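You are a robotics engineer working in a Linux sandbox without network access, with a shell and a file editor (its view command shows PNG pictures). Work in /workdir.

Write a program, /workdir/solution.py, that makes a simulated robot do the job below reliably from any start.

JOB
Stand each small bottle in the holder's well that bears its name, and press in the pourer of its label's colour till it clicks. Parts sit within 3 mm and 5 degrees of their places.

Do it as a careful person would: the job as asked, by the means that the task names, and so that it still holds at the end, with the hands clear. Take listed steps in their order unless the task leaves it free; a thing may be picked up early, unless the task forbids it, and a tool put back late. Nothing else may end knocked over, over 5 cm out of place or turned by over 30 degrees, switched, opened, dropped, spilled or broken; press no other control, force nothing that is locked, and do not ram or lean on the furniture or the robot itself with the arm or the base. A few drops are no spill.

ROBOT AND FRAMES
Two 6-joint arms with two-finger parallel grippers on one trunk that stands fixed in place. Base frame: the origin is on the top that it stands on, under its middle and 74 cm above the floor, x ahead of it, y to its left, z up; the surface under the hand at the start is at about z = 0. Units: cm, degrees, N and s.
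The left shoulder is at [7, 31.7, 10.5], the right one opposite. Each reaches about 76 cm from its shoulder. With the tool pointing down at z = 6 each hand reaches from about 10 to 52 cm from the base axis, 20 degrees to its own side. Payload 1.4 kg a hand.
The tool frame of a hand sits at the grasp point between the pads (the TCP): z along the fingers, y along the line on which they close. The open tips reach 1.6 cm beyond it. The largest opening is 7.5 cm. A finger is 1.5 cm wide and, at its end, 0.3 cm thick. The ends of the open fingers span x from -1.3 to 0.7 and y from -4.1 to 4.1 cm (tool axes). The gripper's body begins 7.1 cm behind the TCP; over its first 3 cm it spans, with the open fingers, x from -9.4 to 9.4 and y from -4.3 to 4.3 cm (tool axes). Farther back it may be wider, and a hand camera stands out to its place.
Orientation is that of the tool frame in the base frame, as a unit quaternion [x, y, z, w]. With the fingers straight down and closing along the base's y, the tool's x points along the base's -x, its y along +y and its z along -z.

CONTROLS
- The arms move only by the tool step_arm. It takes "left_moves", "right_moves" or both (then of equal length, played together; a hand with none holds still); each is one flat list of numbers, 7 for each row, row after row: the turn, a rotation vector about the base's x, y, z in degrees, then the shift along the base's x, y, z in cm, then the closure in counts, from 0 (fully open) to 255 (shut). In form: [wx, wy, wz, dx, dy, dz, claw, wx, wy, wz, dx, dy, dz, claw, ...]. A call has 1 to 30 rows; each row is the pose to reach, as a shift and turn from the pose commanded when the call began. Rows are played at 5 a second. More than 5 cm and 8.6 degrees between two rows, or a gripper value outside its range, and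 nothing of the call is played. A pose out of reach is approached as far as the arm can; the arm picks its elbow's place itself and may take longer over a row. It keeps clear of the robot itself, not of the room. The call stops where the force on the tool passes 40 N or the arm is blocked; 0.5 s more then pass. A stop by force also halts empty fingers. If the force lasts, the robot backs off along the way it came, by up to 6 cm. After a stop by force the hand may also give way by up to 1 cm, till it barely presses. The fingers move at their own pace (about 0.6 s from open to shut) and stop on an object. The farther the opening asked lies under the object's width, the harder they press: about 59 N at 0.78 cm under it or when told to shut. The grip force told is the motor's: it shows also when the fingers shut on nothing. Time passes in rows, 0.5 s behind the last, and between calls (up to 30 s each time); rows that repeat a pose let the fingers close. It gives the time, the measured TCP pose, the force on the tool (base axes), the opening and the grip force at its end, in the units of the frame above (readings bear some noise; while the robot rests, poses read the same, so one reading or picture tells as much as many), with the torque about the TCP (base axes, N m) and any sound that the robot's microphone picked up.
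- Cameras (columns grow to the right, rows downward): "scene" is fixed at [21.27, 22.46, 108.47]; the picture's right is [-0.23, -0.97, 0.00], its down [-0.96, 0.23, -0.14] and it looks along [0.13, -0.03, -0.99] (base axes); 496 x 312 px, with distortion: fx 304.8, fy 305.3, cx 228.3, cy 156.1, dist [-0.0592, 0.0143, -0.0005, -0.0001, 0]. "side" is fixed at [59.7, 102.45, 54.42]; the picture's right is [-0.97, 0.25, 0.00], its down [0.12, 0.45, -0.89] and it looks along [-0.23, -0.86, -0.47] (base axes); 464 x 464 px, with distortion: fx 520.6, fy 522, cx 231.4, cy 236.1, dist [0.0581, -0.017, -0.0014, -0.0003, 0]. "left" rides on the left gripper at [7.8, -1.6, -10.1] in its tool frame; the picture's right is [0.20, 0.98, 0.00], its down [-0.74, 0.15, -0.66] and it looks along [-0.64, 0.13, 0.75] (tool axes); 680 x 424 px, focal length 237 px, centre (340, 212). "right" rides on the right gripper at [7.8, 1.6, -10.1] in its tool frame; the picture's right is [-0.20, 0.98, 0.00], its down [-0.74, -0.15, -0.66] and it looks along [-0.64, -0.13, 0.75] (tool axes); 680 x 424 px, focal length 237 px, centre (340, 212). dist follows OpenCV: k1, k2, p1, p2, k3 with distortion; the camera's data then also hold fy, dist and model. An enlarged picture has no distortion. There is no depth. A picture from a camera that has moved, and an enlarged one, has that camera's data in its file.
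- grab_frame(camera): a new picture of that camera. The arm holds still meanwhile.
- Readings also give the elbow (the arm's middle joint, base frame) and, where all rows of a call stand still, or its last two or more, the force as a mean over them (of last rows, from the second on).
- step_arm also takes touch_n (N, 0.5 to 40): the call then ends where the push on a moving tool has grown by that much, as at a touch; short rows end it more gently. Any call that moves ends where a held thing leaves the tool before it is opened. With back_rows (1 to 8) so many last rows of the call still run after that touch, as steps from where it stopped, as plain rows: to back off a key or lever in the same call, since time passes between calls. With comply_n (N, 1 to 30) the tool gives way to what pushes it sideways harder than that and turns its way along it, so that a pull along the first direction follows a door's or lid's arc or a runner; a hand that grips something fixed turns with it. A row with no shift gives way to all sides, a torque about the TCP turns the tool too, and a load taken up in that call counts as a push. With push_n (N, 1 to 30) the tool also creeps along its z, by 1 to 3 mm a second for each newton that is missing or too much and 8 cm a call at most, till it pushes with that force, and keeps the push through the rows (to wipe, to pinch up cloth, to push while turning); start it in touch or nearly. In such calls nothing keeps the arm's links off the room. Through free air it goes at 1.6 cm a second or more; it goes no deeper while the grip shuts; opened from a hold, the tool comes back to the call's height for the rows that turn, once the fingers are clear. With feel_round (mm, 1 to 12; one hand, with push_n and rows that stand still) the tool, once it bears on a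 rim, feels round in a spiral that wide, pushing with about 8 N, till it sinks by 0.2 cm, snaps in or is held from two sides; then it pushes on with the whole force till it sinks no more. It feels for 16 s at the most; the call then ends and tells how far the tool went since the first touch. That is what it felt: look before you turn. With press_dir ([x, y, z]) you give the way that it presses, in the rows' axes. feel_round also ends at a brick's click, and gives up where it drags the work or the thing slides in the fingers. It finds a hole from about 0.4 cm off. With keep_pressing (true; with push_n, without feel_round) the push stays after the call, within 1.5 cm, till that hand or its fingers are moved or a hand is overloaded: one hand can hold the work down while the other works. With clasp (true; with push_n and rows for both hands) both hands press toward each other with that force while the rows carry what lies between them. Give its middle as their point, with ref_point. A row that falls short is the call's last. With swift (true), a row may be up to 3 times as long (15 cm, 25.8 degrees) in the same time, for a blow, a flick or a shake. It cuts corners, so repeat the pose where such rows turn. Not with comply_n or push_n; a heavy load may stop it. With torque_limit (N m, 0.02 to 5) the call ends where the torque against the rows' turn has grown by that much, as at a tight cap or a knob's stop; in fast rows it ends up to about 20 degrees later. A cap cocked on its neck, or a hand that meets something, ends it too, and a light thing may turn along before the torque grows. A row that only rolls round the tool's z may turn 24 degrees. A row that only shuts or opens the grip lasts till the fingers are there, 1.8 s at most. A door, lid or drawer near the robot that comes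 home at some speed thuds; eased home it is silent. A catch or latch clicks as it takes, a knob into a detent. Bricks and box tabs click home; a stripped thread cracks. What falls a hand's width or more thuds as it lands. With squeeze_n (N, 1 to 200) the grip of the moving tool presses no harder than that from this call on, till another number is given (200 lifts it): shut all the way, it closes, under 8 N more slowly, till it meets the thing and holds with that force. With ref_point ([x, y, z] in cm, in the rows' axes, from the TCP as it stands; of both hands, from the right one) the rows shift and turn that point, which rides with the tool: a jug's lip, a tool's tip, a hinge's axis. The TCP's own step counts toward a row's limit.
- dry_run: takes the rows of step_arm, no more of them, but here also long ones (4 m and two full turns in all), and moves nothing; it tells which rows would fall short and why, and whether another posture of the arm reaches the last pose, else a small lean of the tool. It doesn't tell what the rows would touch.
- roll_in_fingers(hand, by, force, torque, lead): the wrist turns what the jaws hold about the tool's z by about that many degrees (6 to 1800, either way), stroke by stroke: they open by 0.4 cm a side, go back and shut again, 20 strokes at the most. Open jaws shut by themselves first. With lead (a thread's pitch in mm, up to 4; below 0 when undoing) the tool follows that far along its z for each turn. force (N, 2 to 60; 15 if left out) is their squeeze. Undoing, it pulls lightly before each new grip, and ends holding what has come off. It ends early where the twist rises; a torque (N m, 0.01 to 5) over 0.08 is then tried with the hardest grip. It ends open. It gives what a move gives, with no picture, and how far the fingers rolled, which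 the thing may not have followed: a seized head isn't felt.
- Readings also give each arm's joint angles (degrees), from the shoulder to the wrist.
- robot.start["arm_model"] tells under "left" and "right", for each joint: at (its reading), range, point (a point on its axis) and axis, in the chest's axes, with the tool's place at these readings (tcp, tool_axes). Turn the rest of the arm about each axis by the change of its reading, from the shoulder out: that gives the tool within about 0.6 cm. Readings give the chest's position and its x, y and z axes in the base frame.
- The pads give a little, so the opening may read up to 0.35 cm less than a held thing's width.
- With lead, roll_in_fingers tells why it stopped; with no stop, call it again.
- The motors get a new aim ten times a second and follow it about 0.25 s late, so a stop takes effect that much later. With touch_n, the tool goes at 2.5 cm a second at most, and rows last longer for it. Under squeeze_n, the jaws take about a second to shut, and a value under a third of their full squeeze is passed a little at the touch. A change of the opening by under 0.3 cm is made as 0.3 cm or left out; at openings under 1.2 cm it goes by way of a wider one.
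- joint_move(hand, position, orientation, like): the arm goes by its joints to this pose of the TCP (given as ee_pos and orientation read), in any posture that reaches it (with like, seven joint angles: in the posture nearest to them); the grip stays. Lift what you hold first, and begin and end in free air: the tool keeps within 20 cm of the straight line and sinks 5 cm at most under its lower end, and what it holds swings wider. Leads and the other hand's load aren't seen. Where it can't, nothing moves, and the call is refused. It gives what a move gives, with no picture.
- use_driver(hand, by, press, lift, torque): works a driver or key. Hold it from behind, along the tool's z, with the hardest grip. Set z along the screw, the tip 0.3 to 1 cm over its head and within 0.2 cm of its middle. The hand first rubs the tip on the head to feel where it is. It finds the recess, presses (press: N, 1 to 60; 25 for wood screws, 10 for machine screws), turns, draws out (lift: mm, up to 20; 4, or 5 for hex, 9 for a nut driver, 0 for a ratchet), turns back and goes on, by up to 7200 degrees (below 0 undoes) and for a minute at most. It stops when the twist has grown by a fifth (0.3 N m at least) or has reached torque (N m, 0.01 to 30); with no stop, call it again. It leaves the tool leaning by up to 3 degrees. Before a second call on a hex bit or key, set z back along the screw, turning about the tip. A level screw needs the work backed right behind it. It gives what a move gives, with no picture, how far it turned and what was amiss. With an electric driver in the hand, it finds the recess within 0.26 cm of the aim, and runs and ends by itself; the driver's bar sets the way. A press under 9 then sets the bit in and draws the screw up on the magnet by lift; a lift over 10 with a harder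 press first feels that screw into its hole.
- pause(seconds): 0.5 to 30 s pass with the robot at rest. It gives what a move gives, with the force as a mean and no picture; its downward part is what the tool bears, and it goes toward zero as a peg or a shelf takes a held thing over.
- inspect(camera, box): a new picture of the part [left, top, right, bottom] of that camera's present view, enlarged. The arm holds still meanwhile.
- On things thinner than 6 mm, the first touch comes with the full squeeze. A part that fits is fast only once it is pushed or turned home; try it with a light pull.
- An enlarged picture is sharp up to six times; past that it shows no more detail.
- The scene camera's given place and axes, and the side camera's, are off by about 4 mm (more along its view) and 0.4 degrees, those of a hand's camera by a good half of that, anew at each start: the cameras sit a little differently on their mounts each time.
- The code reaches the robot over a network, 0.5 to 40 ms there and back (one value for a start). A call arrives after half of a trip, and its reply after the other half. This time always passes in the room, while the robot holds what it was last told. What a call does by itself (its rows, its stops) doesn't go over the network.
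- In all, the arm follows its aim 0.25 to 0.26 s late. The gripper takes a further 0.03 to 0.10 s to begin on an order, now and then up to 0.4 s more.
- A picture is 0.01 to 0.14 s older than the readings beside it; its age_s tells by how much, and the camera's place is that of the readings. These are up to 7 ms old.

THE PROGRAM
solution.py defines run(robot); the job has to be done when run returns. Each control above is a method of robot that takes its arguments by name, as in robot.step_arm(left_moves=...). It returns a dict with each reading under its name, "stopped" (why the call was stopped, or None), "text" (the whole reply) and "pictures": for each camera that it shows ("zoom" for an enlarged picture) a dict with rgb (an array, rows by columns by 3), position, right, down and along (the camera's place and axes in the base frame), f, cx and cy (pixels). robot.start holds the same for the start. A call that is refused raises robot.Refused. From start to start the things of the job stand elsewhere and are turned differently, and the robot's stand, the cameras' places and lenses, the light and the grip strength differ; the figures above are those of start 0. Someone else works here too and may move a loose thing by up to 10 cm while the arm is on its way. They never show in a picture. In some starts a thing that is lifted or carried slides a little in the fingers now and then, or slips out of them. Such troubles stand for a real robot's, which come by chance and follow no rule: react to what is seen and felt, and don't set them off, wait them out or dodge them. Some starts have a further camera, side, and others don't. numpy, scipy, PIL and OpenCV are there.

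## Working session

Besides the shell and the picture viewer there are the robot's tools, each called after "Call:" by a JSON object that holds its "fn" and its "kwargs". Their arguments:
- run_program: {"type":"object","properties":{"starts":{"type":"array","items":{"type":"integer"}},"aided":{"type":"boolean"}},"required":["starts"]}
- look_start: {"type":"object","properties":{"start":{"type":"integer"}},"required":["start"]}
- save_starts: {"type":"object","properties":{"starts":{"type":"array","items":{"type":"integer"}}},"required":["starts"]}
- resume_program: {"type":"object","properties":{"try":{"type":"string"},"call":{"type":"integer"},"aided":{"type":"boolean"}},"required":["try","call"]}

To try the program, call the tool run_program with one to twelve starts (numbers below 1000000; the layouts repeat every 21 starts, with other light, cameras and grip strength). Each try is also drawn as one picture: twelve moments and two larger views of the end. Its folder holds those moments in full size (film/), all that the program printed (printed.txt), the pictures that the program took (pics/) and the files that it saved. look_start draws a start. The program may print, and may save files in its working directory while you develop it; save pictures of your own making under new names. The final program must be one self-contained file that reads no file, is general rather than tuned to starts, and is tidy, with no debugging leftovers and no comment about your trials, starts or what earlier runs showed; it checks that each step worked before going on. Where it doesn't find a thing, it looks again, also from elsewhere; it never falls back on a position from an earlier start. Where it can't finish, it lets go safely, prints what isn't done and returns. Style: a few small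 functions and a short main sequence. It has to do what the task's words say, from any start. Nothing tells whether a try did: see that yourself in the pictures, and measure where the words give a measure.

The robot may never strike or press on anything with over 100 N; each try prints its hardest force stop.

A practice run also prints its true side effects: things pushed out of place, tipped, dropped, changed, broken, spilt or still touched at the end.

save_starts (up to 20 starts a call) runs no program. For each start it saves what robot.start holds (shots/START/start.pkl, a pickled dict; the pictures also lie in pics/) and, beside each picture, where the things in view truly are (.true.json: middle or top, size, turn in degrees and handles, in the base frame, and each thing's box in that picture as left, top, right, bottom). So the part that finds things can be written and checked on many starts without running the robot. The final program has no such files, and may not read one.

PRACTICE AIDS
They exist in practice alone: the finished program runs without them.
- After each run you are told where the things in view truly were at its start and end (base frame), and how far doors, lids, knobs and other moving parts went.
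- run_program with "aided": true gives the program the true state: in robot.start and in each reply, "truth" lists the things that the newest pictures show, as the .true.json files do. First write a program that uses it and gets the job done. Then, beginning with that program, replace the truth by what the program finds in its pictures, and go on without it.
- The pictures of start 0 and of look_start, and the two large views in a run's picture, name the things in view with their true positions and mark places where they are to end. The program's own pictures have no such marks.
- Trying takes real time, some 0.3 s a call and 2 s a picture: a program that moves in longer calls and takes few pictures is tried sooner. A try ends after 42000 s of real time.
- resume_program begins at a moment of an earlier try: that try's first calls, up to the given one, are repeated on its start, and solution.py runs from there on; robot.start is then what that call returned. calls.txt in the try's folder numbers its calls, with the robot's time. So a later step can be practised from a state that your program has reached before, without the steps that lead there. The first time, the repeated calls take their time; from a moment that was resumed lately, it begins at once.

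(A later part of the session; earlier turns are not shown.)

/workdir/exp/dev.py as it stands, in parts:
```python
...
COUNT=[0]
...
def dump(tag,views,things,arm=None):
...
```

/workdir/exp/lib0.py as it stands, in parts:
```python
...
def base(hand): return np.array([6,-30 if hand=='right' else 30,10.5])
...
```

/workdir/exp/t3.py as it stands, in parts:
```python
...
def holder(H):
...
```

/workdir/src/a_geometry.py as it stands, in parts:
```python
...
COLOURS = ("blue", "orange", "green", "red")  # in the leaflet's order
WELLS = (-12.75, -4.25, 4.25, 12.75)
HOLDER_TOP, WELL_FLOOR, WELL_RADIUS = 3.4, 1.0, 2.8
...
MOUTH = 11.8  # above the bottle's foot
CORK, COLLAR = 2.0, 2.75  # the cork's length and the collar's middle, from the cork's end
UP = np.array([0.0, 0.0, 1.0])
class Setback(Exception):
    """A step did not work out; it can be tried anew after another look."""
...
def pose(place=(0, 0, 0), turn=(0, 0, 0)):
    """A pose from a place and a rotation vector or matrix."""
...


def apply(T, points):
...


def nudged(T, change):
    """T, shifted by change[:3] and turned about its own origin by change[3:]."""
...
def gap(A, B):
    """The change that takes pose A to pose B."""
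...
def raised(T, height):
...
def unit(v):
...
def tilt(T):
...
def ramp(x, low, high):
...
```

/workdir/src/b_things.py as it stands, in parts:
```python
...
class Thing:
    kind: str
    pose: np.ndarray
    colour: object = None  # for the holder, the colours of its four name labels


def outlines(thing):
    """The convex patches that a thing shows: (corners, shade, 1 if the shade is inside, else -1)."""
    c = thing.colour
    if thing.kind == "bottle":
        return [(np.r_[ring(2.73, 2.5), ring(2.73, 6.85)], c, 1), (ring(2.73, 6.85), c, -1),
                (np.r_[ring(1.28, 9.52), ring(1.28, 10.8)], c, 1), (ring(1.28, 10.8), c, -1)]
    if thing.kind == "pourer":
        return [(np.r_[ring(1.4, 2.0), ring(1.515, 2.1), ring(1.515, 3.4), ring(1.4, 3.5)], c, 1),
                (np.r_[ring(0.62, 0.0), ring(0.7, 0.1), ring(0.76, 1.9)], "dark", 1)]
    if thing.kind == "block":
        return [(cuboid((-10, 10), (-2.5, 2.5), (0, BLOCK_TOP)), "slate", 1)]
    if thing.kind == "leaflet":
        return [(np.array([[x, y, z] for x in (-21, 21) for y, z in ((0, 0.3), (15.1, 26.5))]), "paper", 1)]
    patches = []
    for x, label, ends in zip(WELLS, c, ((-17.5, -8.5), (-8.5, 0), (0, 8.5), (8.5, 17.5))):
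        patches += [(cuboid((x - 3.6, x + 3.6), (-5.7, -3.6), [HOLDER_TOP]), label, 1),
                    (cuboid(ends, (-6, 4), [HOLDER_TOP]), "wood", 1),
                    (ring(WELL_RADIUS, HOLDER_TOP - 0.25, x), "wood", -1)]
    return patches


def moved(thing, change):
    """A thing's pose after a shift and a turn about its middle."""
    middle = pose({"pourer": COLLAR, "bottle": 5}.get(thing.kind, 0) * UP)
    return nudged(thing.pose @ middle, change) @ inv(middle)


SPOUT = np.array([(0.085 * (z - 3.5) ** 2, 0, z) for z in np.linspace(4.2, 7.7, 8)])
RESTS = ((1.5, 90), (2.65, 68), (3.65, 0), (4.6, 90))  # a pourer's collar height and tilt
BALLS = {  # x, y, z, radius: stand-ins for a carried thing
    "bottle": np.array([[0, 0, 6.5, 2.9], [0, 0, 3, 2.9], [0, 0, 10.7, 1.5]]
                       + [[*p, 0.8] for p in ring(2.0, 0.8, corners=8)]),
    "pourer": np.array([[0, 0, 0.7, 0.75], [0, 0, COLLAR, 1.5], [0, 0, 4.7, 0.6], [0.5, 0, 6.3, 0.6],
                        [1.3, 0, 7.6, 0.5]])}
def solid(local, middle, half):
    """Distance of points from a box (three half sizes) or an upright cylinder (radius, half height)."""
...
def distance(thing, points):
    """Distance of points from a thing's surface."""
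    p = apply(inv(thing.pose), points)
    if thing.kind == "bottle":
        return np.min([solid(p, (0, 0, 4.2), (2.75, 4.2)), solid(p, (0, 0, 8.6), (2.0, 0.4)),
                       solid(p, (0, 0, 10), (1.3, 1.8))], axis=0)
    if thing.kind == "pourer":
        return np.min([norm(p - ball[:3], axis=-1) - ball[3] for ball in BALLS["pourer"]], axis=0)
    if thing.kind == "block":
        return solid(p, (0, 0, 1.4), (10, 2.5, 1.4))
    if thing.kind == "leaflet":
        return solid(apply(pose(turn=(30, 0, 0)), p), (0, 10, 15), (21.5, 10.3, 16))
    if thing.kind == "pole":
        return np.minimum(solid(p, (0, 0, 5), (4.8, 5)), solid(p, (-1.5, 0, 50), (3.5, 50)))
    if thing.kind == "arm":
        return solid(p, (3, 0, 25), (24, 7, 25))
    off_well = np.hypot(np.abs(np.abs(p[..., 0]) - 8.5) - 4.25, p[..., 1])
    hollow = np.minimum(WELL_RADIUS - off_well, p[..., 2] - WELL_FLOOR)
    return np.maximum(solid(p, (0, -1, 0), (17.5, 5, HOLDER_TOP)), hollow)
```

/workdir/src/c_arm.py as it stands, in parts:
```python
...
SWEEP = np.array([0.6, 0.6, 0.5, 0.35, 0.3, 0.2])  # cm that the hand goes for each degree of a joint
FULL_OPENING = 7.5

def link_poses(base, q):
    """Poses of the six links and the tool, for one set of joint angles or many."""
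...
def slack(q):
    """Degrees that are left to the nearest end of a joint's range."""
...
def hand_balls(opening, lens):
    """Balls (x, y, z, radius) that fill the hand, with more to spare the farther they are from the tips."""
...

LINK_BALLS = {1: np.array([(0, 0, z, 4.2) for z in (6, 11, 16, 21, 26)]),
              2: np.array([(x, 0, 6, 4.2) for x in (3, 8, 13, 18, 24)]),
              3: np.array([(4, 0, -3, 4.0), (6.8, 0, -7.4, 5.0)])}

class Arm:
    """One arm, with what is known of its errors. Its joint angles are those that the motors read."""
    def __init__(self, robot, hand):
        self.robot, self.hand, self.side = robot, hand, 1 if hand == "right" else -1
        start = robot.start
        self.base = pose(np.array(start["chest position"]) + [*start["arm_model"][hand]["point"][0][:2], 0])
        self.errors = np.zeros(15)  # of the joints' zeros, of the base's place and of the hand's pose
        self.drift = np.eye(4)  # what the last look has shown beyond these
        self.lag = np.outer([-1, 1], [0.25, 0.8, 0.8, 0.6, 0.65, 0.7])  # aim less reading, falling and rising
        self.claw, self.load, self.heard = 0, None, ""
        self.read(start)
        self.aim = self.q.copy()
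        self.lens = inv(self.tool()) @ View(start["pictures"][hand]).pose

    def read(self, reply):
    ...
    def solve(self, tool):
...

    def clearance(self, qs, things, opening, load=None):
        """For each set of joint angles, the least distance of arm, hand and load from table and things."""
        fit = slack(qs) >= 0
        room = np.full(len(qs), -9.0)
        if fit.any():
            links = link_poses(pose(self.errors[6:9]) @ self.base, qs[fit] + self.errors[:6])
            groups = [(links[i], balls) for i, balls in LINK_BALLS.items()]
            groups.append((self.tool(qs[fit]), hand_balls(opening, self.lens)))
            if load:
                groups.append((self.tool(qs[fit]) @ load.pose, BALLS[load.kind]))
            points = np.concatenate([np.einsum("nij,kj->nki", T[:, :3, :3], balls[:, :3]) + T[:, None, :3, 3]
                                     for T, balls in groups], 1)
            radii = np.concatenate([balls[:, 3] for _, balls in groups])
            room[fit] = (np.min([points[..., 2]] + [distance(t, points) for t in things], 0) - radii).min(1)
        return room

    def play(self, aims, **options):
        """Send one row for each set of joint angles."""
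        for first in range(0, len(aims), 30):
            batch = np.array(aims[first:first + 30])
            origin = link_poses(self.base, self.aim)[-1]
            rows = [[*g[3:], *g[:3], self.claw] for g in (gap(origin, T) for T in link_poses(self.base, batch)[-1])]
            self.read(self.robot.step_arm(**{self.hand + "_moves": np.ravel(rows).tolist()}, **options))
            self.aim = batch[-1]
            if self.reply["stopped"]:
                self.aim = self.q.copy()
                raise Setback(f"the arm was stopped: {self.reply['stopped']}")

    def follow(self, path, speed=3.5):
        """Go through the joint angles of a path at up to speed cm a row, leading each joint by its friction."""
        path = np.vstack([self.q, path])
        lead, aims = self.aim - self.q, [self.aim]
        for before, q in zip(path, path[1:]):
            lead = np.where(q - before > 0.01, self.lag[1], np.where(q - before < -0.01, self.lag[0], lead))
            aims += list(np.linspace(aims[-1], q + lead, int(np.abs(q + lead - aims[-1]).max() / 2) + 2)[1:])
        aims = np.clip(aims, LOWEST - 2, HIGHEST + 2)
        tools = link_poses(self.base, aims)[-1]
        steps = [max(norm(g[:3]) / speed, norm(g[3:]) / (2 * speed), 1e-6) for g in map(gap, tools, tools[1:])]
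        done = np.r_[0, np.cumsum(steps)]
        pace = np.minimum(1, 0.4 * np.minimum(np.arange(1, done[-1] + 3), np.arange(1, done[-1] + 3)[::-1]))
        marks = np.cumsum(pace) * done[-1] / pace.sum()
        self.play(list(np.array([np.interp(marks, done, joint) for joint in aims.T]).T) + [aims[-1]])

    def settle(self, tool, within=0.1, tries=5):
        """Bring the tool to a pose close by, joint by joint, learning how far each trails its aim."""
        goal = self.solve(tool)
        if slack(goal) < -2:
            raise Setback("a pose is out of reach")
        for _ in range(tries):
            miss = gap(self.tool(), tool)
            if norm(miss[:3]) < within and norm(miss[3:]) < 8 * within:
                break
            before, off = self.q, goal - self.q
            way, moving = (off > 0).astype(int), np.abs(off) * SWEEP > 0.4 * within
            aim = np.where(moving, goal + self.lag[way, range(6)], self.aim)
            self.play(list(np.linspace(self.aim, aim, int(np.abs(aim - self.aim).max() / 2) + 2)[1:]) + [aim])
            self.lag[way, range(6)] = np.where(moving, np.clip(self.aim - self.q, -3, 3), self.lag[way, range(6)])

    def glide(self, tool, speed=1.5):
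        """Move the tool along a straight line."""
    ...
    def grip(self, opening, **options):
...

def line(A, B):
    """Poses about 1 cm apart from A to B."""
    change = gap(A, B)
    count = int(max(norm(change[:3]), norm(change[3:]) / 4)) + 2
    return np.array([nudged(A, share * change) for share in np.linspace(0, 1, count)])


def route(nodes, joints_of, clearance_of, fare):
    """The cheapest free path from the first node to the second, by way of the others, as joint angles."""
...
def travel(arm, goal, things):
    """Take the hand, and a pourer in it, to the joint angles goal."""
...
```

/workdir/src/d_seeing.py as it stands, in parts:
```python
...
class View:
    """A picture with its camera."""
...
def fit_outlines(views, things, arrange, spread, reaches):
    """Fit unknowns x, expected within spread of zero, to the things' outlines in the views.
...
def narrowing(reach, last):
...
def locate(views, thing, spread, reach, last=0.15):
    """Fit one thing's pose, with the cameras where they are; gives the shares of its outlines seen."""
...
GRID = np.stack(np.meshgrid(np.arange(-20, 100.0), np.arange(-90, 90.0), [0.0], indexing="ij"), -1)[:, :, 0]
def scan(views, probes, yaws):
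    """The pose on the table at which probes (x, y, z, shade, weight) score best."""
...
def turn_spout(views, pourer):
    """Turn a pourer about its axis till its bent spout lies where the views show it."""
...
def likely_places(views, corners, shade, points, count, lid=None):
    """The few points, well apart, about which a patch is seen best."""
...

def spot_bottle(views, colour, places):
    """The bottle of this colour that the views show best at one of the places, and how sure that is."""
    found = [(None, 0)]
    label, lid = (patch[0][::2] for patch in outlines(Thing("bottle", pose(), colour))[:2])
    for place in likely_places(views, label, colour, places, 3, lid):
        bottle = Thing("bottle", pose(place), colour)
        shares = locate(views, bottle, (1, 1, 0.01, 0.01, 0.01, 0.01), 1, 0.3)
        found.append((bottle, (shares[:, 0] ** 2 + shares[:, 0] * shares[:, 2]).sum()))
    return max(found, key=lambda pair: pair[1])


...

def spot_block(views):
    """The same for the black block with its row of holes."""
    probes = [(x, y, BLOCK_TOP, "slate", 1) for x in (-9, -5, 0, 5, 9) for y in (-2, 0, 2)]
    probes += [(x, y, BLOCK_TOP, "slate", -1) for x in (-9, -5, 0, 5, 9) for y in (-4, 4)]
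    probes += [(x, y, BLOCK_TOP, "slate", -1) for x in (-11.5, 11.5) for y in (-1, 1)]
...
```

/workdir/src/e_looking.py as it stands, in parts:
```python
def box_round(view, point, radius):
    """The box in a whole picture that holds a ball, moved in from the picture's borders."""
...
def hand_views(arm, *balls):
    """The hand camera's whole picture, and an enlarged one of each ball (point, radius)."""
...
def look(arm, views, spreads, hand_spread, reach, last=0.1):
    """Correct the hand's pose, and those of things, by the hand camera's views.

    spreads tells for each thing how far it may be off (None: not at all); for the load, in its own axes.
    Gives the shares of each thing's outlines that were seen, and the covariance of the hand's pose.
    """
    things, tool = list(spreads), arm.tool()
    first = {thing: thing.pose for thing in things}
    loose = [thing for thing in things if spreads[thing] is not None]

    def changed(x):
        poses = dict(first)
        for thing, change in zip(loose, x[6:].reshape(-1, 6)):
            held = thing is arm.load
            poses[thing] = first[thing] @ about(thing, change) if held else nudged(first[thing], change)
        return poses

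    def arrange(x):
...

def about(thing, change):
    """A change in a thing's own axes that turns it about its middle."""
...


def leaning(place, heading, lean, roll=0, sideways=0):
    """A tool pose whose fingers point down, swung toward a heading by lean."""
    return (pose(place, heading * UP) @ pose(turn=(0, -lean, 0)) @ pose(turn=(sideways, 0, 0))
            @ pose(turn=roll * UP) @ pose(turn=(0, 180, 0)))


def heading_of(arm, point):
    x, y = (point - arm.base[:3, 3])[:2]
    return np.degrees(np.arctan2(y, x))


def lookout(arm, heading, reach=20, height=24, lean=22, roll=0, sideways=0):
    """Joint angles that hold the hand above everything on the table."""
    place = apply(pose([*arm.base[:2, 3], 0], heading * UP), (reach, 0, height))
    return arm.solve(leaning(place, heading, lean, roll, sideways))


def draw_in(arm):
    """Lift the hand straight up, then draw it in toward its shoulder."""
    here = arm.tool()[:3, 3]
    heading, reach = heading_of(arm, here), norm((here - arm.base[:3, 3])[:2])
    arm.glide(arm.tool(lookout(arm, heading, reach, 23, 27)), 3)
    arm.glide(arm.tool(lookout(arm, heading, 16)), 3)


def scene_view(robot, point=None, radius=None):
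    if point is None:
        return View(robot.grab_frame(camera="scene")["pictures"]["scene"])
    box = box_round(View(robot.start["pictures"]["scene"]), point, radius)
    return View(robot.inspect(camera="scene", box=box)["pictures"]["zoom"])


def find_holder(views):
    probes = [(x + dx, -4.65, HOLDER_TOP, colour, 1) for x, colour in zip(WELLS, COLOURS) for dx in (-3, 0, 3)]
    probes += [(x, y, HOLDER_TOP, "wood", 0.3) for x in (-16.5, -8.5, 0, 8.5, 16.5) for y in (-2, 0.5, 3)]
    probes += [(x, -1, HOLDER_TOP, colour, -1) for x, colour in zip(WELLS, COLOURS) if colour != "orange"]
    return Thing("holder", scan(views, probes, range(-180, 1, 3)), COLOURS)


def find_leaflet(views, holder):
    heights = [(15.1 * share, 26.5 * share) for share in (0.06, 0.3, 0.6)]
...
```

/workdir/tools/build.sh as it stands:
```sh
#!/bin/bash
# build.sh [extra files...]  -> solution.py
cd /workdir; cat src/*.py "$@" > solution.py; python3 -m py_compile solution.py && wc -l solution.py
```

```bash
cd /workdir; cp -r src /tmp/src_old; python3 - <<'E'
s=open('src/b_things.py').read()
s=s.replace('''    if thing.kind == "leaflet":
        return [(''','''    if thing.kind == "fingers":
        return [(FINGER * [1, side, 1], "slate", 1) for side in (-1, 1)]
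    if thing.kind == "leaflet":
        return [(''')
s=s.replace('''SPOUT = ''','''FINGER = np.array([(0.6, 3.76, 1.5), (0.6, 4, 1.45), (0.65, 4.41, -1), (-0.8, 3.76, 1.2), (-4.15, 3.76, -3.5)])
SPOUT = ''')
s=s.replace('''        return solid(apply(pose(turn=(30, 0, 0)), p), (0, 10, 15), (21.5, 10.3, 16))
''','''        return np.minimum(solid(apply(pose(turn=(30, 0, 0)), p), (0, 10, 15), (21.5, 10.3, 16)), 16 - p[..., 1])
    if thing.kind == "level":
        return p[..., 2]
''')
s=s.replace("solid(p, (3, 0, 25), (24, 7, 25))","solid(p, (18, 0, 25), (28, 7, 25))")
s=s.replace('''def outlines(thing):''','''TABLE = Thing("level", pose())
CROWD = Thing("level", pose(MOUTH * UP))  # above it, nothing is in the way that has yet to be found


def outlines(thing):''')
open('src/b_things.py','w').write(s)

s=open('src/c_arm.py').read()
a=s.index('    def clearance(');b=s.index('    def play(')
s=s[:a]+'''    def clearance(self, qs, things, opening, load=None):
        """For each set of joint angles, the least distance of arm, hand and load from things and each other."""
        fit = slack(qs) >= 0
        room = np.full(len(qs), -9.0)
        if fit.any():
            links = link_poses(pose(self.errors[6:9]) @ self.base, qs[fit] + self.errors[:6])
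            tool, balls = self.tool(qs[fit]), hand_balls(opening, self.lens)
            if load:
                balls = np.r_[balls, np.c_[apply(load.pose, BALLS[load.kind][:, :3]), BALLS[load.kind][:, 3]]]
            groups = [*zip(links, LINK_BALLS), (tool, balls)]
            points = np.hstack([apply(T, group[:, :3]) for T, group in groups])
            radii = np.concatenate([group[:, 3] for _, group in groups])
            own, hand = slice(0, 7), slice(-len(balls), None)
            apart = norm(points[:, hand, None] - points[:, None, own], axis=-1) - radii[own]
            room[fit] = np.min([(apart.min(2) - radii[hand]).min(1)]
                               + [(distance(thing, points[:, 2:]) - radii[2:]).min(1) for thing in things], 0)
        return room

    def give(self, q):
        """How far each joint yields to what bears down on the tool."""
        heights = link_poses(self.base, q + np.r_[np.zeros((1, 6)), np.eye(6)])[-1][:, 2, 3]
        return self.burden * (heights[0] - heights[1:]) * SOFTNESS

'''+s[b:]
s=s.replace('''LINK_BALLS = {1: np.array([(0, 0, z, 4.2) for z in (6, 11, 16, 21, 26)]),
              2: np.array([(x, 0, 6, 4.2) for x in (3, 8, 13, 18, 24)]),
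              3: np.array([(4, 0, -3, 4.0), (6.8, 0, -7.4, 5.0)])}''','''LINK_BALLS = [np.array([(0, 0, -7, 5.5), (1, 0, 0, 5.5)]), np.array([(0, 0, z, 4.2) for z in (6, 11, 16, 21, 26)]),
              np.array([(x, 0, 6, 4.2) for x in (3, 8, 13, 18, 24)]), np.array([(4, 0, -3, 4.0), (6.8, 0, -7.4, 5.0)])]''')
s=s.replace("FULL_OPENING = 7.5","SOFTNESS = 32.8 / np.array([80, 80, 80, 40, 10, 10])  # degrees of yield for each N cm of work per degree\nFULL_OPENING = 7.5")
s=s.replace('''        self.claw, self.load, self.heard = 0, None, ""''','''        self.claw, self.load, self.burden = 0, None, 0.0''')
s=s.replace('''        lead, aims = self.aim - self.q, [self.aim]
        for before, q in zip(path, path[1:]):
            lead = np.where(q - before > 0.01, self.lag[1], np.where(q - before < -0.01, self.lag[0], lead))
            aims += list(np.linspace(aims[-1], q + lead, int(np.abs(q + lead - aims[-1]).max() / 2) + 2)[1:])
''','''        lead, aims = np.clip(self.aim - self.q + self.give(self.q), *self.lag), [self.aim]
        for before, q in zip(path, path[1:]):
            lead = np.where(q - before > 0.01, self.lag[1], np.where(q - before < -0.01, self.lag[0], lead))
            aims += steps(aims[-1], q + lead - self.give(q))
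''').replace("        steps = [max(","        lengths = [max(").replace("np.cumsum(steps)","np.cumsum(lengths)")
s=s.replace('''            before, off = self.q, goal - self.q
''','''            off, give = goal - self.q, self.give(goal)
''').replace('''            aim = np.where(moving, goal + self.lag[way, range(6)], self.aim)
            self.play(list(np.linspace(self.aim, aim, int(np.abs(aim - self.aim).max() / 2) + 2)[1:]) + [aim])
            self.lag[way, range(6)] = np.where(moving, np.clip(self.aim - self.q, -3, 3), self.lag[way, range(6)])
''','''            aim = np.where(moving, goal + self.lag[way, range(6)] - give, self.aim)
            self.play(steps(self.aim, aim) + [aim])
            trail = np.clip(self.aim - self.q + give, -3, 3)
            self.lag[way, range(6)] = np.where(moving, trail, self.lag[way, range(6)])
''')
s=s.replace('''def line(A, B):''','''def steps(start, goal):
    """Joint angles up to 2 degrees apart that lead to goal."""
    return list(np.linspace(start, goal, int(np.abs(goal - start).max() / 2) + 2)[1:])


def line(A, B):''')
s+='''

def carry(arm, goal, things):
    """Take an upright bottle to the tool pose goal, without tipping it and as low as the way allows."""
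    def polar(tool):
        foot = (tool @ arm.load.pose)[:3, 3]
        heading = heading_of(arm, foot)
        swing = (np.degrees(np.arctan2(-tool[0, 1], tool[1, 1])) - heading + 180) % 360 - 180
        return np.array([heading, norm((foot - arm.base[:3, 3])[:2]), foot[2], swing])

    def frame(node):
        return pose([*arm.base[:2, 3], 0], node[0] * UP) @ pose((node[1], 0, node[2]), node[3] * UP)

    ends, rng = np.array([polar(arm.tool()), polar(goal)]), np.random.default_rng(0)
    held = inv(frame(ends[1])) @ goal
    nodes = ends[0] + rng.random((600, 1)) * (ends[1] - ends[0]) + rng.normal(0, 1, (600, 4)) * [12, 8, 0, 15]
    nodes[:, 2] = 2.5 + 16 * rng.random(600) ** 2
    arm.follow(route(np.vstack([ends, nodes]), lambda ns: arm.solve(np.array([frame(n) for n in ns]) @ held),
                     lambda q: arm.clearance(q, things, arm.opening, arm.load),
                     lambda a, b: norm((a - b) * [0.65, 1, 2, 0.3], axis=-1)), 2.5)
    arm.drift = np.eye(4)


def heading_of(arm, point):
    x, y = (point - arm.base[:3, 3])[:2]
    return np.degrees(np.arctan2(y, x))
'''
open('src/c_arm.py','w').write(s)

s=open('src/e_looking.py').read()
s='# ---------------------------------------------------------------- looking\n\n'+s[:s.index('def about(')]
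s=s.replace('''        poses = dict(first)
        for thing, change in zip(loose, x[6:].reshape(-1, 6)):
            held = thing is arm.load
            poses[thing] = first[thing] @ about(thing, change) if held else nudged(first[thing], change)
        return poses
''','''        changes = dict(zip(loose, x[6:].reshape(-1, 6)))
        return {thing: moved(thing, changes[thing]) if thing in changes else thing.pose for thing in things}
''').replace("    first = {thing: thing.pose for thing in things}\n","").replace("for the load, in its own axes","for the load, in the tool's axes")
s+='''def leaning(place, heading, lean, roll=0, sideways=0):
    """A tool pose whose fingers point down, swung toward a heading by lean."""
    return (pose(place, heading * UP) @ pose(turn=(0, -lean, 0)) @ pose(turn=(sideways, 0, 0))
            @ pose(turn=roll * UP) @ pose(turn=(0, 180, 0)))


def lookout(arm, heading, reach=16, height=24, lean=24, roll=0, sideways=0):
    """Joint angles that hold the hand above everything on the table."""
    place = apply(pose([*arm.base[:2, 3], 0], heading * UP), (reach, 0, height))
    return arm.solve(leaning(place, heading, lean, roll, sideways))


def find_holder(views):
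    probes = [(x + dx, -4.65, HOLDER_TOP, colour, 1) for x, colour in zip(WELLS, COLOURS) for dx in (-3, 0, 3)]
    probes += [(x, y, HOLDER_TOP, "wood", 0.3) for x in (-16.5, -8.5, 0, 8.5, 16.5) for y in (-2, 0.5, 3)]
    probes += [(x, -1, HOLDER_TOP, colour, -1) for x, colour in zip(WELLS, COLOURS) if colour != "orange"]
    return Thing("holder", scan(views, probes, range(-180, 1, 3)), COLOURS)


def find_leaflet(views, holder):
    heights = [(15.1 * share, 26.5 * share) for share in (0.06, 0.3, 0.6)]
    probes = [(x, y, z, "paper", 1) for x in (-19.5, -10, 0, 10, 19.5) for y, z in heights]
    probes += [(x, y, z, "paper", -1) for x in (-22.5, 22.5) for y, z in heights]
    probes += [(x, -1.5, 0, "paper", -1) for x in (-19.5, -10, 0, 10, 19.5)]
    facing = np.degrees(np.arctan2(holder.pose[1, 0], holder.pose[0, 0]))
    leaflet = Thing("leaflet", scan(views, probes, facing + np.arange(-45, 46, 3)))
    locate(views, leaflet, (2, 2, 0.3, 0.3, 0.3, 4), 2, 0.4)
    return leaflet


def fit_errors(arm, views, sightings):
    """Fit the camera's place on the hand to the fingers in its views, and the arm's errors to its sightings."""
    lens = arm.lens
    x = fit_outlines(views, [Thing("fingers", pose())], lambda x: ([nudged(lens, x)] * len(views), [pose()]),
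                     [0.25] * 6, narrowing(0.7, 0.12))[0]
    arm.lens, arm.drift = nudged(lens, x * [1, 1, 1, 0, 0, 0]), np.eye(4)
    spread = np.repeat([2.5, 2.5, 0.8, 0.12, 0.3], 3)

    def misses(x):
        arm.errors = x * spread
        return np.concatenate([x] + [firmness @ gap(arm.tool(q), camera @ inv(arm.lens))
                                     for q, camera, firmness in sightings])

    arm.errors = least_squares(misses, np.zeros(15), loss="soft_l1", f_scale=3).x * spread


def calibrate(arm, holder, things):
    """Find the arm's errors by looking at the holder from several postures."""
    middle = holder.pose[:3, 3]
    heading, reach = heading_of(arm, middle), norm((middle - arm.base[:3, 3])[:2])
    views, sightings = [], []
    for turn, nearer, lean, roll, sideways in ((0, 12, 20, 0, 0), (20, 4, 25, -80, 0), (15, 10, 20, -30, -30),
                                               (0, 14, 50, 0, 0), (-15, 10, 20, 30, 30), (-20, 4, 25, 80, 0)):
        goal = lookout(arm, heading + turn, max(reach - nearer, 18), 22, lean, roll, sideways)
        if arm.clearance(goal[None], things, FULL_OPENING)[0] > 1.5:
            travel(arm, goal, things)
            views += hand_views(arm)
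            look(arm, views[-1:], {holder: None}, (1.5, 4), 3, 0.5)
            shares, covariance = look(arm, views[-1:], {holder: None}, (1.5, 4), 0.6, 0.2)
            if shares[holder].sum() > 3:
                firmness = np.linalg.cholesky(inv(covariance + np.diag(np.repeat([0.05, 0.15], 3) ** 2))).T
                sightings.append((arm.q, views[-1].pose, firmness))
            fit_errors(arm, views, sightings)
    if len(sightings) < 3:
        raise Setback("the hand camera does not show the holder")


'''
open('src/e_looking.py','w').write(s)
E
cat > src/f_bench.py <<'E'
class Bench:
    """The arm that does the work, and what is known of the things round it."""

    def __init__(self, robot):
        self.robot, self.overview = robot, View(robot.start["pictures"]["scene"])
        self.holder = find_holder([self.overview])
        arms = [Arm(robot, hand) for hand in ("left", "right")]
        self.arm, idle = sorted(arms, key=lambda arm: norm(arm.base[:2, 3] - self.holder.pose[:2, 3]))
        self.fixed = [Thing("pole", pose()), Thing("arm", pose([*idle.base[:2, 3], 0], idle.q[0] * UP))]
        self.scene_error, self.loose = 0, {}

    def around(self, *but):
        """All that is in the way."""
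        return [t for t in (TABLE, *self.fixed, *self.loose.values()) if t not in but and t is not self.arm.load]

    def well(self, colour):
        """The pose of a bottle that stands in the well with its name."""
        return self.holder.pose @ pose((WELLS[COLOURS.index(colour)], 0, WELL_FLOOR))

    def from_above(self, point, radius):
        view = View(self.robot.inspect(camera="scene", box=box_round(self.overview, point, radius))["pictures"]["zoom"])
        view.pose = raised(view.pose, -self.scene_error)
        return view

    def prepare(self):
        """Swing the arm aside, find the holder and the leaflet, and learn the arm's errors."""
        arm, here = self.arm, self.arm.tool()[:3, 3]
        arm.glide(arm.tool(lookout(arm, heading_of(arm, here), norm((here - arm.base[:3, 3])[:2]), lean=28)), 3)
        for aside in (-70, 45, -100):
            travel(arm, lookout(arm, heading_of(arm, self.holder.pose[:3, 3]) + arm.side * aside), [CROWD, *self.fixed])
            whole = [View(self.robot.grab_frame(camera="scene")["pictures"]["scene"])]
            self.holder = holder = find_holder(whole)
            views = [self.from_above(apply(holder.pose, (x, -1, 3)), 9) for x in (-8, 8)]
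            locate(views, holder, (2, 2, 1, 0.01, 0.01, 4), 1.5, 0.3)
            if locate(views, holder, (2, 2, 1, 0.01, 0.01, 4), 0.3, 0.12)[:, ::3].max(0).min() > 0.5:
                self.scene_error, holder.pose[2, 3] = holder.pose[2, 3], 0
                self.fixed += [holder, find_leaflet(whole, holder)]
                return calibrate(arm, holder, [CROWD, *self.around()])
        raise Setback("the holder with its four names was not found")

    def tour(self, shift):
        """Views of the whole work area: from the hand all round, and from above while the arm is aside."""
        arm, things, views = self.arm, [CROWD, *self.around()], []
        heading = heading_of(arm, self.holder.pose[:3, 3]) + shift
        for turn, reach, roll in ((-10, 28, -80), (-60, 28, 80), (-45, 16, 0), (0, 17, 0), (45, 16, 0),
                                  (60, 28, -80), (10, 28, 80)):
            goals = np.array([lookout(arm, heading + share * turn, reach + more, roll=roll)
                              for share in (1, 0.8, 0.6) for more in (0, -5, 5)])
            free = arm.clearance(goals, things, FULL_OPENING) > 2
            if free.any():
                travel(arm, goals[free.argmax()], things)
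                views += hand_views(arm)
                look(arm, views[-1:], {self.holder: None}, (0.2, 0.4), 0.8, 0.25)
                arm.drift = np.eye(4)
            if abs(turn) == 45:
                opposite = pose([*arm.base[:2, 3], 0], (heading - 0.7 * turn) * UP)
                views += [self.from_above(apply(opposite, (r, 0, 0)), 19) for r in (22, 48)]
        return views

    def survey(self):
        """Find all loose things anew; look again from elsewhere while one is missing."""
        views, places = [], GRID[norm(GRID - self.arm.base[:3, 3], axis=-1) < 80]
        for shift in (0, 18, -18):
            views += self.tour(shift)
            self.loose = {}
            for kind, colour in [("block", None), *itertools.product(("bottle", "pourer"), COLOURS)]:
                thing, sureness = SPOTTERS[kind](views, colour, places, self.around(TABLE))
                if sureness > 1:
                    self.loose[kind, colour] = thing
            if len(self.loose) == 9:
                break


E
python3 - <<'E'
s=open('/workdir/src/d_seeing.py').read()
s=s.replace("def spot_bottle(views, colour, places):","def spot_bottle(views, colour, places, others):").replace("def spot_block(views):","def spot_block(views, *_):")
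s=s.replace('''    for place in likely_places(views, label, colour, places, 3, lid):
        bottle = Thing("bottle", pose(place), colour)
        shares = locate(views, bottle, (1, 1, 0.01, 0.01, 0.01, 0.01), 1, 0.3)
''','''    for place in likely_places(views, label, colour, places, 3, lid):
        bottle = Thing("bottle", pose(place), colour)
        if min(distance(other, place + UP * 2) for other in others if other.kind == "holder") < 1:
            bottle.pose[2, 3] = WELL_FLOOR
        shares = locate(views, bottle, (1, 1, 0.01, 0.01, 0.01, 0.01), 1, 0.3)
''')
s+='''SPOTTERS = {"bottle": spot_bottle, "pourer": spot_pourer, "block": spot_block}


'''
open('/workdir/src/d_seeing.py','w').write(s)
E
grep -n "hollow" -B3 -A2 src/b_things.py
```

```text
78-    if thing.kind == "arm":
79-        return solid(p, (18, 0, 25), (28, 7, 25))
80-    off_well = np.hypot(np.abs(np.abs(p[..., 0]) - 8.5) - 4.25, p[..., 1])
81:    hollow = np.minimum(WELL_RADIUS - off_well, p[..., 2] - WELL_FLOOR)
82:    return np.maximum(solid(p, (0, -1, 0), (17.5, 5, HOLDER_TOP)), hollow)
83-
84-
```

```bash
cd /workdir; python3 - <<'E'
s=open('src/d_seeing.py').read()
s=s.replace('''if other.kind == "holder") < 1:''','''if other.kind == "holder") < 2:''')
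open('src/d_seeing.py','w').write(s)
s=open('src/b_things.py').read()
s=s.replace('''        return np.min([norm(p - ball[:3], axis=-1) - ball[3] for ball in BALLS["pourer"]], axis=0)
''','''        return np.min([solid(p, (0, 0, 1), (0.77, 1)), solid(p, (0, 0, COLLAR), (1.5, 0.75))]
                      + [norm(p - point, axis=-1) - 0.45 for point in SPOUT[[1, 3, 5, 7]]], axis=0)
''')
s=s.replace('''    middle = pose({"pourer": COLLAR, "bottle": 5}.get(thing.kind, 0) * UP)
''','''    middle = pose(MIDDLES.get(thing.kind, 0) * UP)
''').replace("FINGER = ",'MIDDLES = {"pourer": COLLAR, "bottle": 6}\nFINGER = ')
s=s.replace("(4.6, 90))","(4.6, 90), (13.6, 0), (15, 0))")
s=s.replace('''    colour: object = None  # for the holder, the colours of its four name labels
''','''    colour: object = None  # for the holder, the colours of its four name labels

    def middle(self):
        return apply(self.pose, MIDDLES.get(self.kind, 0) * UP)
''')
open('src/b_things.py','w').write(s)
E
cat > src/g_moves.py <<'E'
# ---------------------------------------------------------------- taking and setting down

BACK = {"bottle": 8, "pourer": 6}  # how far the hand stands off before and after a hold
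WEIGHT = {"bottle": 3, "pourer": 0.2}
MARGINS = {"bottle": (1.05,), "pourer": (1.1, 0.6, 0.3)}  # between an open finger and the thing


def spun(T, angles=range(0, 360, 10)):
    """Poses of a round thing turned about its axis; at 0 its x points as far down as it can."""
    y = unit(np.cross(T[:3, 2], [0.02, 0, -1]))
    return pose(T[:3, 3], np.c_[np.cross(y, T[:3, 2]), y, T[:3, 2]]) @ np.array([pose(turn=a * UP) for a in angles])


def grips(kind):
    """Ways to hold a thing: its pose in the tool's frame, its width between the fingers, and a cost."""
    if kind == "bottle":
        return [(inv(leaning(height * UP, 0, lean)), width, cost + lean / 40)
                for height, width, cost in ((6.6, 5.4, 0), (11, 2.5, 2)) for lean in range(12, 70, 8)]
    return [(pose(depth * UP) @ inv(leaning(height * UP, 0, lean, roll)), width, cost + abs(lean - 70) / 40)
            for height, depth, width, cost in ((COLLAR, 0.6, 3, 0), (COLLAR, 1.1, 3, 1), (0.9, 1.0, 1.5, 3))
            for lean in range(30, 121, 10) for roll in (0, 180)]


def appraise(arm, tools, kind, opening, things):
    """A cost for each tool pose at which the hand is to take or leave a thing; infinite where it cannot."""
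    ways = [tools @ pose(-back * UP) for back in (0, 1, 3, BACK[kind])] + [raised(tools, 2), raised(tools, 4.5)]
    qs = np.array([arm.solve(way) for way in ways])
    costs, able = np.full(len(tools), np.inf), (slack(qs) > 1).all(0) & (np.abs(qs - qs[0]).max((0, 2)) < 50)
    able[able] = arm.clearance(qs[0, able], [TABLE], opening) > 0.15
    if able.any():
        qs = qs[:, able]
        room = arm.clearance(qs.reshape(-1, 6), things, opening).reshape(len(ways), -1).min(0)
        strain = 2 * ramp(slack(qs[0]), 12, 0) + (qs[0, :, 4] / 50) ** 2 + (qs[0, :, 5] / 120) ** 2
        costs[able] = np.where(room > 0.03, 1.5 * ramp(room, 2, 0) + 4 * ramp(room, 0.5, 0) + strain, np.inf)
    return costs


def choose_grasp(bench, thing, ways, destinations):
    """The best tool pose and opening for taking a thing so that it can be left at one of the destinations."""
    arm, others, best = bench.arm, bench.around(thing, TABLE), (np.inf, None, None)
    for held, width, cost in sorted(ways, key=lambda way: way[2]):
        if cost >= best[0]:
            break
        tools = spun(thing.pose) @ inv(held)
        tools = tools[arm.clearance(arm.solve(tools), [thing], width + 2 * MARGINS[thing.kind][-1]) > 0.05]
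        options = [(np.inf, None, None)]
        for margin in MARGINS[thing.kind] if len(tools) else ():
            costs = appraise(arm, tools, thing.kind, width + 2 * margin, others) + cost + 0.5 / margin
            options.append((costs.min(), tools[costs.argmin()], width + 2 * margin))
        cost, tool, opening = min(options, key=lambda option: option[0])
        if cost < best[0] and destinations is not None:
            cost += appraise(arm, destinations @ inv(held), thing.kind, width + 2, others).min()
        if cost < best[0]:
            best = (cost, tool, opening)
    return best[1:]


def sight(bench, thing, reach, spread=0.7):
    """Look at a thing from close by, and correct its pose, its neighbours' and the hand's."""
    arm, spreads = bench.arm, {bench.holder: None}
    for other in bench.loose.values():
        if other is not arm.load and distance(other, thing.middle()) < 6:
            spreads[other] = (0.3, 0.3, 0.03, 0.1, 0.1, 2)
    low, upright = thing.pose[2, 3] < 0.5 or thing.middle()[2] < 2, thing.kind == "bottle"
    spreads[thing] = (spread, spread, 0.03 if low else spread, *[0.5 if low else 5] * 2, 0.1 if upright else 6)
    views = hand_views(arm, (thing.middle(), 7 if upright else 5))
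    shares = look(arm, views, spreads, (0.25, 0.4), reach)[0][thing]
    if shares[:, 0].max() < 0.3:
        raise Setback(f"the {thing.colour} {thing.kind} is not where it was")
    if thing.kind == "pourer":
        turn_spout(views, thing)


def reach_for(bench, thing, ways, destinations=None):
    """Put the open fingers round a thing, looking at it again on the way."""
    arm, stand_off = bench.arm, pose(-BACK[thing.kind] * UP)
    for attempt in range(4):
        tool, opening = choose_grasp(bench, thing, ways, destinations)
        if tool is None:
            raise Setback(f"there is no way to take the {thing.colour} {thing.kind}")
        arm.grip(opening)
        miss = gap(arm.tool(), tool @ stand_off)
        if attempt and norm(miss[:3]) < 3 and norm(miss[3:]) < 16:
            break
        travel(arm, arm.solve(tool @ stand_off), bench.around())
        sight(bench, thing, 1.0)
    else:
        raise Setback(f"the hand found no good stand at the {thing.colour} {thing.kind}")
    held = inv(tool) @ thing.pose
    for back in (2.5, 0):
        poses = thing.pose @ np.array([pose(turn=spin * UP) for spin in range(360)]) @ inv(held)
        tool = poses[np.einsum("nij,ij->n", poses[:, :3, :3], tool[:3, :3]).argmax()]
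        arm.glide(tool @ pose(-back * UP), 1.2)
        arm.settle(tool @ pose(-back * UP), 0.12 if opening < 4.5 else 0.2)
        if back:
            sight(bench, thing, 0.5, 0.3)
    return opening


def take(bench, thing, destinations):
    """Grip a thing and lift it."""
    arm = bench.arm
    reach_for(bench, thing, grips(thing.kind), destinations)
    arm.grip(0)
    if arm.opening < 1:
        raise Setback(f"the fingers missed the {thing.colour} {thing.kind}")
    thing.pose = inv(arm.tool()) @ thing.pose
    thing.pose[1, 3] -= thing.middle()[1]
    arm.load, arm.burden = thing, WEIGHT[thing.kind]
    arm.glide(raised(arm.tool(), 4), 1)


def bring(bench, destinations, height):
    """Bring the load to hover over the best of the destinations, and give that one."""
    arm, load = bench.arm, bench.arm.load
    costs = appraise(arm, destinations @ inv(load.pose), load.kind, arm.opening + 2, bench.around(TABLE))
    if not np.isfinite(costs.min()):
        raise Setback(f"the {load.colour} {load.kind} cannot be brought to its place as it is held")
    goal = raised(destinations[costs.argmin()], height) @ inv(load.pose)
    if load.kind == "bottle":
        carry(arm, goal, bench.around())
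    else:
        travel(arm, arm.solve(goal), bench.around())
    return destinations[costs.argmin()]


def let_go(bench):
    """Open the fingers and draw the hand back."""
    arm, load = bench.arm, bench.arm.load
    if load:
        load.pose, arm.load = arm.tool() @ load.pose, None
    arm.burden = 0
    arm.grip(min(arm.opening + 2.2, FULL_OPENING))
    arm.glide(arm.tool() @ pose(-BACK[load.kind if load else "pourer"] * UP))


def upright_at(T, place):
    """The upright pose at a place that is turned least from T."""
    return pose(place, Rotation.align_vectors([UP], [T[:3, 2]])[0].as_matrix() @ T[:3, :3])


def line_up(bench, host, seat, height, within):
    """Hold the load upright and at a height over its seat, a pose in the host's frame, as the camera shows it."""
    arm, load = bench.arm, bench.arm.load
    for attempt in range(7):
        spreads = {bench.holder: None, load: (0.3, 0.05, 0.3, 1.5, 4, 1.5)}
        spreads.setdefault(host, (0.1, 0.1, 0.02, 0.7, 0.7, 0.01))
        views = hand_views(arm, (apply(arm.tool() @ load.pose, UP * (5 if load.kind == "bottle" else 0)),
                                 7 if load.kind == "bottle" else 5))
        shares = look(arm, views, spreads, (0.3, 0.5), 0.4 if attempt else 1.0)[0]
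        if min(shares[thing].max() for thing in (load, host)) < 0.3:
            raise Setback(f"the {load.colour} {load.kind} or its place is not seen")
        now = arm.tool() @ load.pose
        goal = upright_at(now, raised(host.pose @ seat, height)[:3, 3])
        miss = gap(now, goal)
        if norm(miss[:2]) < within * (1 + attempt / 8) and abs(miss[2]) < 0.3 and norm(miss[3:]) < 2:
            return goal
        if norm(miss[:3]) > 0.7:
            arm.glide(goal @ inv(load.pose), 1)
        arm.settle(goal @ inv(load.pose), 0.7 * within, 3)
    raise Setback(f"the {load.colour} {load.kind} could not be lined up")


def lower(arm, start, depth):
    """Lower the load from the pose start till it bears on something; gives how far it went."""
    for down in np.arange(0.4, depth + 0.9, 0.4):
        arm.settle(raised(start, -down) @ inv(arm.load.pose), 0.08, 1)
        gone = (start - arm.tool() @ arm.load.pose)[2, 3]
        if gone > depth or down - gone > 0.45:
            break
    return gone


E
cat > src/h_job.py <<'E'
# ---------------------------------------------------------------- the job

def stand_bottle(bench, colour):
    """Stand a bottle in the well that bears its name."""
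    bottle, seats = bench.loose["bottle", colour], spun(bench.well(colour))
    take(bench, bottle, seats)
    bring(bench, seats, 4)
    start = line_up(bench, bench.holder, inv(bench.holder.pose) @ bench.well(colour), 3, 0.1)
    if lower(bench.arm, start, 3) < 2.4:
        raise Setback(f"the {colour} bottle did not go into its well")
    let_go(bench)
    sight(bench, bottle, 0.5, 0.3)


E
cat >> exp/dev.py <<'E'
class Counting:
    def __init__(s,r): s.r=r;s.n=0;s.start=r.start;s.Refused=r.Refused;s.log=[]
    def __getattr__(s,k):
        f=getattr(s.r,k)
        def g(**kw):
            s.n+=1;rep=f(**kw)
            if 'truth' in rep: s.truth=rep['truth']
            return rep
        return g
def save(bench,tag):
    r=bench.robot;bench.robot=bench.arm.robot=None;o=bench.overview;bench.overview=freeze([o])[0];rep=bench.arm.reply;bench.arm.reply={k:v for k,v in rep.items() if k!='pictures'}
    plain=lambda t:(t.kind,t.pose,t.colour)
    d=dict(arm={k:v for k,v in bench.arm.__dict__.items() if k!='load'},load=bench.arm.load and (bench.arm.load.kind,bench.arm.load.colour),fixed=[plain(t) for t in bench.fixed],loose={k:plain(t) for k,t in bench.loose.items()},
       rest={k:v for k,v in bench.__dict__.items() if k not in('arm','fixed','loose','holder')})
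    pickle.dump(d,open(f'state{r.n}.pkl','wb'));bench.robot=bench.arm.robot=r;bench.overview=o
    print('saved',r.n,tag)
def restore(robot,f):
    d=pickle.load(open(f,'rb')) if isinstance(f,str) else pickle.loads(f);b=Bench.__new__(Bench);b.__dict__.update(d['rest']);b.robot=robot
    v=View.__new__(View);v.__dict__.update(b.overview);v.rgb=v.rgb.astype(np.float32)/255;b.overview=v
    b.arm=Arm.__new__(Arm);b.arm.__dict__.update(d['arm']);b.arm.robot=robot
    b.fixed=[Thing(*t) for t in d['fixed']];b.holder=[t for t in b.fixed if t.kind=='holder'][0];b.loose={k:Thing(*t) for k,t in d['loose'].items()};b.arm.load=d['load'] and b.loose[d['load']]
    return b
def freeze(views):
    return [dict(v.__dict__,rgb=(v.rgb*255+.5).astype(np.uint8),blurred={}) for v in views]
E
cat > exp/trace.py <<'E'
LOG=open('log.txt','w')
def log(*a): print(*a,file=LOG,flush=True)
_look=look
def look(arm,views,spreads,*a,**k):
    d0=arm.tool();p0={t:t.pose for t in spreads};sh,cov=_look(arm,views,spreads,*a,**k)
    log(f' look d{COUNT[0]:03d} hand',gap(d0,arm.tool()),*[f'| {t.kind}{t.colour if t.kind!="holder" else ""} {sh[t].max(0)[:3] if t.kind!="holder" else sh[t].sum().round(1)} {gap(p0[t],t.pose) if spreads[t] is not None else ""}' for t in spreads])
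    if len(views)>1: dump('look',views[-1:],list(spreads),arm)
    else: COUNT[0]+=1
    return sh,cov
_play=Arm.play
def play(arm,aims,**k):
    try: _play(arm,aims,**k)
    finally:
        r=arm.reply;extra={k:v for k,v in r.items() if not k.startswith(('left_','right_','chest')) and k not in('text','pictures','truth','t') and v and 'allow' not in k}
        log(f'{arm.robot.n} t={r["t"]} n{len(aims)} tool',arm.tool()[:3,3],'aim-q',arm.aim-arm.q,'F',arm.force,'op',arm.opening,extra or '')
        DATA.append((arm.q,arm.aim,arm.force,r[arm.hand+'_wrist_torque'],arm.burden,r['text']))
DATA=[]
Arm.play=play
def traced(f):
    def g(*a,**k):
        t=time.time();log('>>',f.__name__);r=f(*a,**k);log('<<',f.__name__,f'{time.time()-t:.1f}s',r if np.isscalar(r) else '');return r
    return g
for n_ in ('choose_grasp','take','bring','line_up','lower','let_go','calibrate'): globals()[n_]=traced(globals()[n_])
E
cat > exp/e6.py <<'E'
def run(robot):
    robot=Counting(robot);b=Bench(robot);b.prepare();b.survey();print(b.arm.errors,len(b.loose));save(b,'surveyed')
    try:
        for c in COLOURS:
            stand_bottle(b,c);save(b,c);print(gap(b.well(c),b.loose['bottle',c].pose)[:3],tilt(b.loose['bottle',c].pose))
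    finally: pickle.dump(DATA,open('data.pkl','wb'))
E
tools/build.sh exp/dev.py exp/trace.py exp/e6.py
```

```text
1146 solution.py
```

Call:
{"fn": "run_program", "kwargs": {"starts": [15]}}

```text
start 15: the program crashed; ended at 5 s after 5 calls; force stops 0; side effects: none; picture: runs/010_start15/film.png
truly, at the start (base frame, cm): spiced rum bottle middle [31.5, 5.8, 5.9], turned 54.0 degrees; peach syrup bottle middle [17.0, -13.3, 5.9], turned 1.0 degrees; basil syrup bottle middle [42.4, -36.7, 5.9], turned 92.0 degrees; cacao syrup bottle middle [52.5, -46.7, 5.9], turned -160.0 degrees; blue pourer middle [51.0, -14.9, 1.5], turned -99.0 degrees; orange pourer middle [14.5, 1.7, 1.5], turned -179.0 degrees; green pourer middle [15.5, -21.9, 1.5], turned 44.0 degrees; red pourer middle [38.1, -1.1, 1.5], turned -162.0 degrees; pourer block middle [31.1, -25.5, 1.4], turned -45.0 degrees; leaflet middle [57.2, 3.2, 13.3], turned -43.0 degrees
truly, at the end (base frame, cm): spiced rum bottle middle [31.5, 5.8, 5.9], turned 54.0 degrees; peach syrup bottle middle [17.0, -13.3, 5.9], turned 1.0 degrees; basil syrup bottle middle [42.4, -36.7, 5.9], turned 92.0 degrees; cacao syrup bottle middle [52.5, -46.7, 5.9], turned -160.0 degrees; blue pourer middle [51.0, -14.9, 1.5], turned -99.0 degrees; orange pourer middle [14.5, 1.7, 1.5], turned -179.0 degrees; green pourer middle [15.5, -21.9, 1.5], turned 44.0 degrees; red pourer middle [38.1, -1.1, 1.5], turned -162.0 degrees; pourer block middle [31.1, -25.5, 1.4], turned -45.0 degrees; leaflet middle [57.2, 3.2, 13.3], turned -43.0 degrees
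Traceback (most recent call last):
  File "solution.py", line 1142, in run
    robot=Counting(robot);b=Bench(robot);b.prepare();b.survey();print(b.arm.errors,len(b.loose));save(b,'surveyed')
                                         ~~~~~~~~~^^
  File "solution.py", line 838, in prepare
    return calibrate(arm, holder, [CROWD, *self.around()])
  File "solution.py", line 1138, in g
    t=time.time();log('>>',f.__name__);r=f(*a,**k);log('<<',f.__name__,f'{time.time()-t:.1f}s',r if np.isscalar(r) else '');return r
                                         ~^^^^^^^^
  File "solution.py", line 798, in calibrate
    raise Setback("the hand camera does not show the holder")
<run_path>.Setback: the hand camera does not show the holder
```

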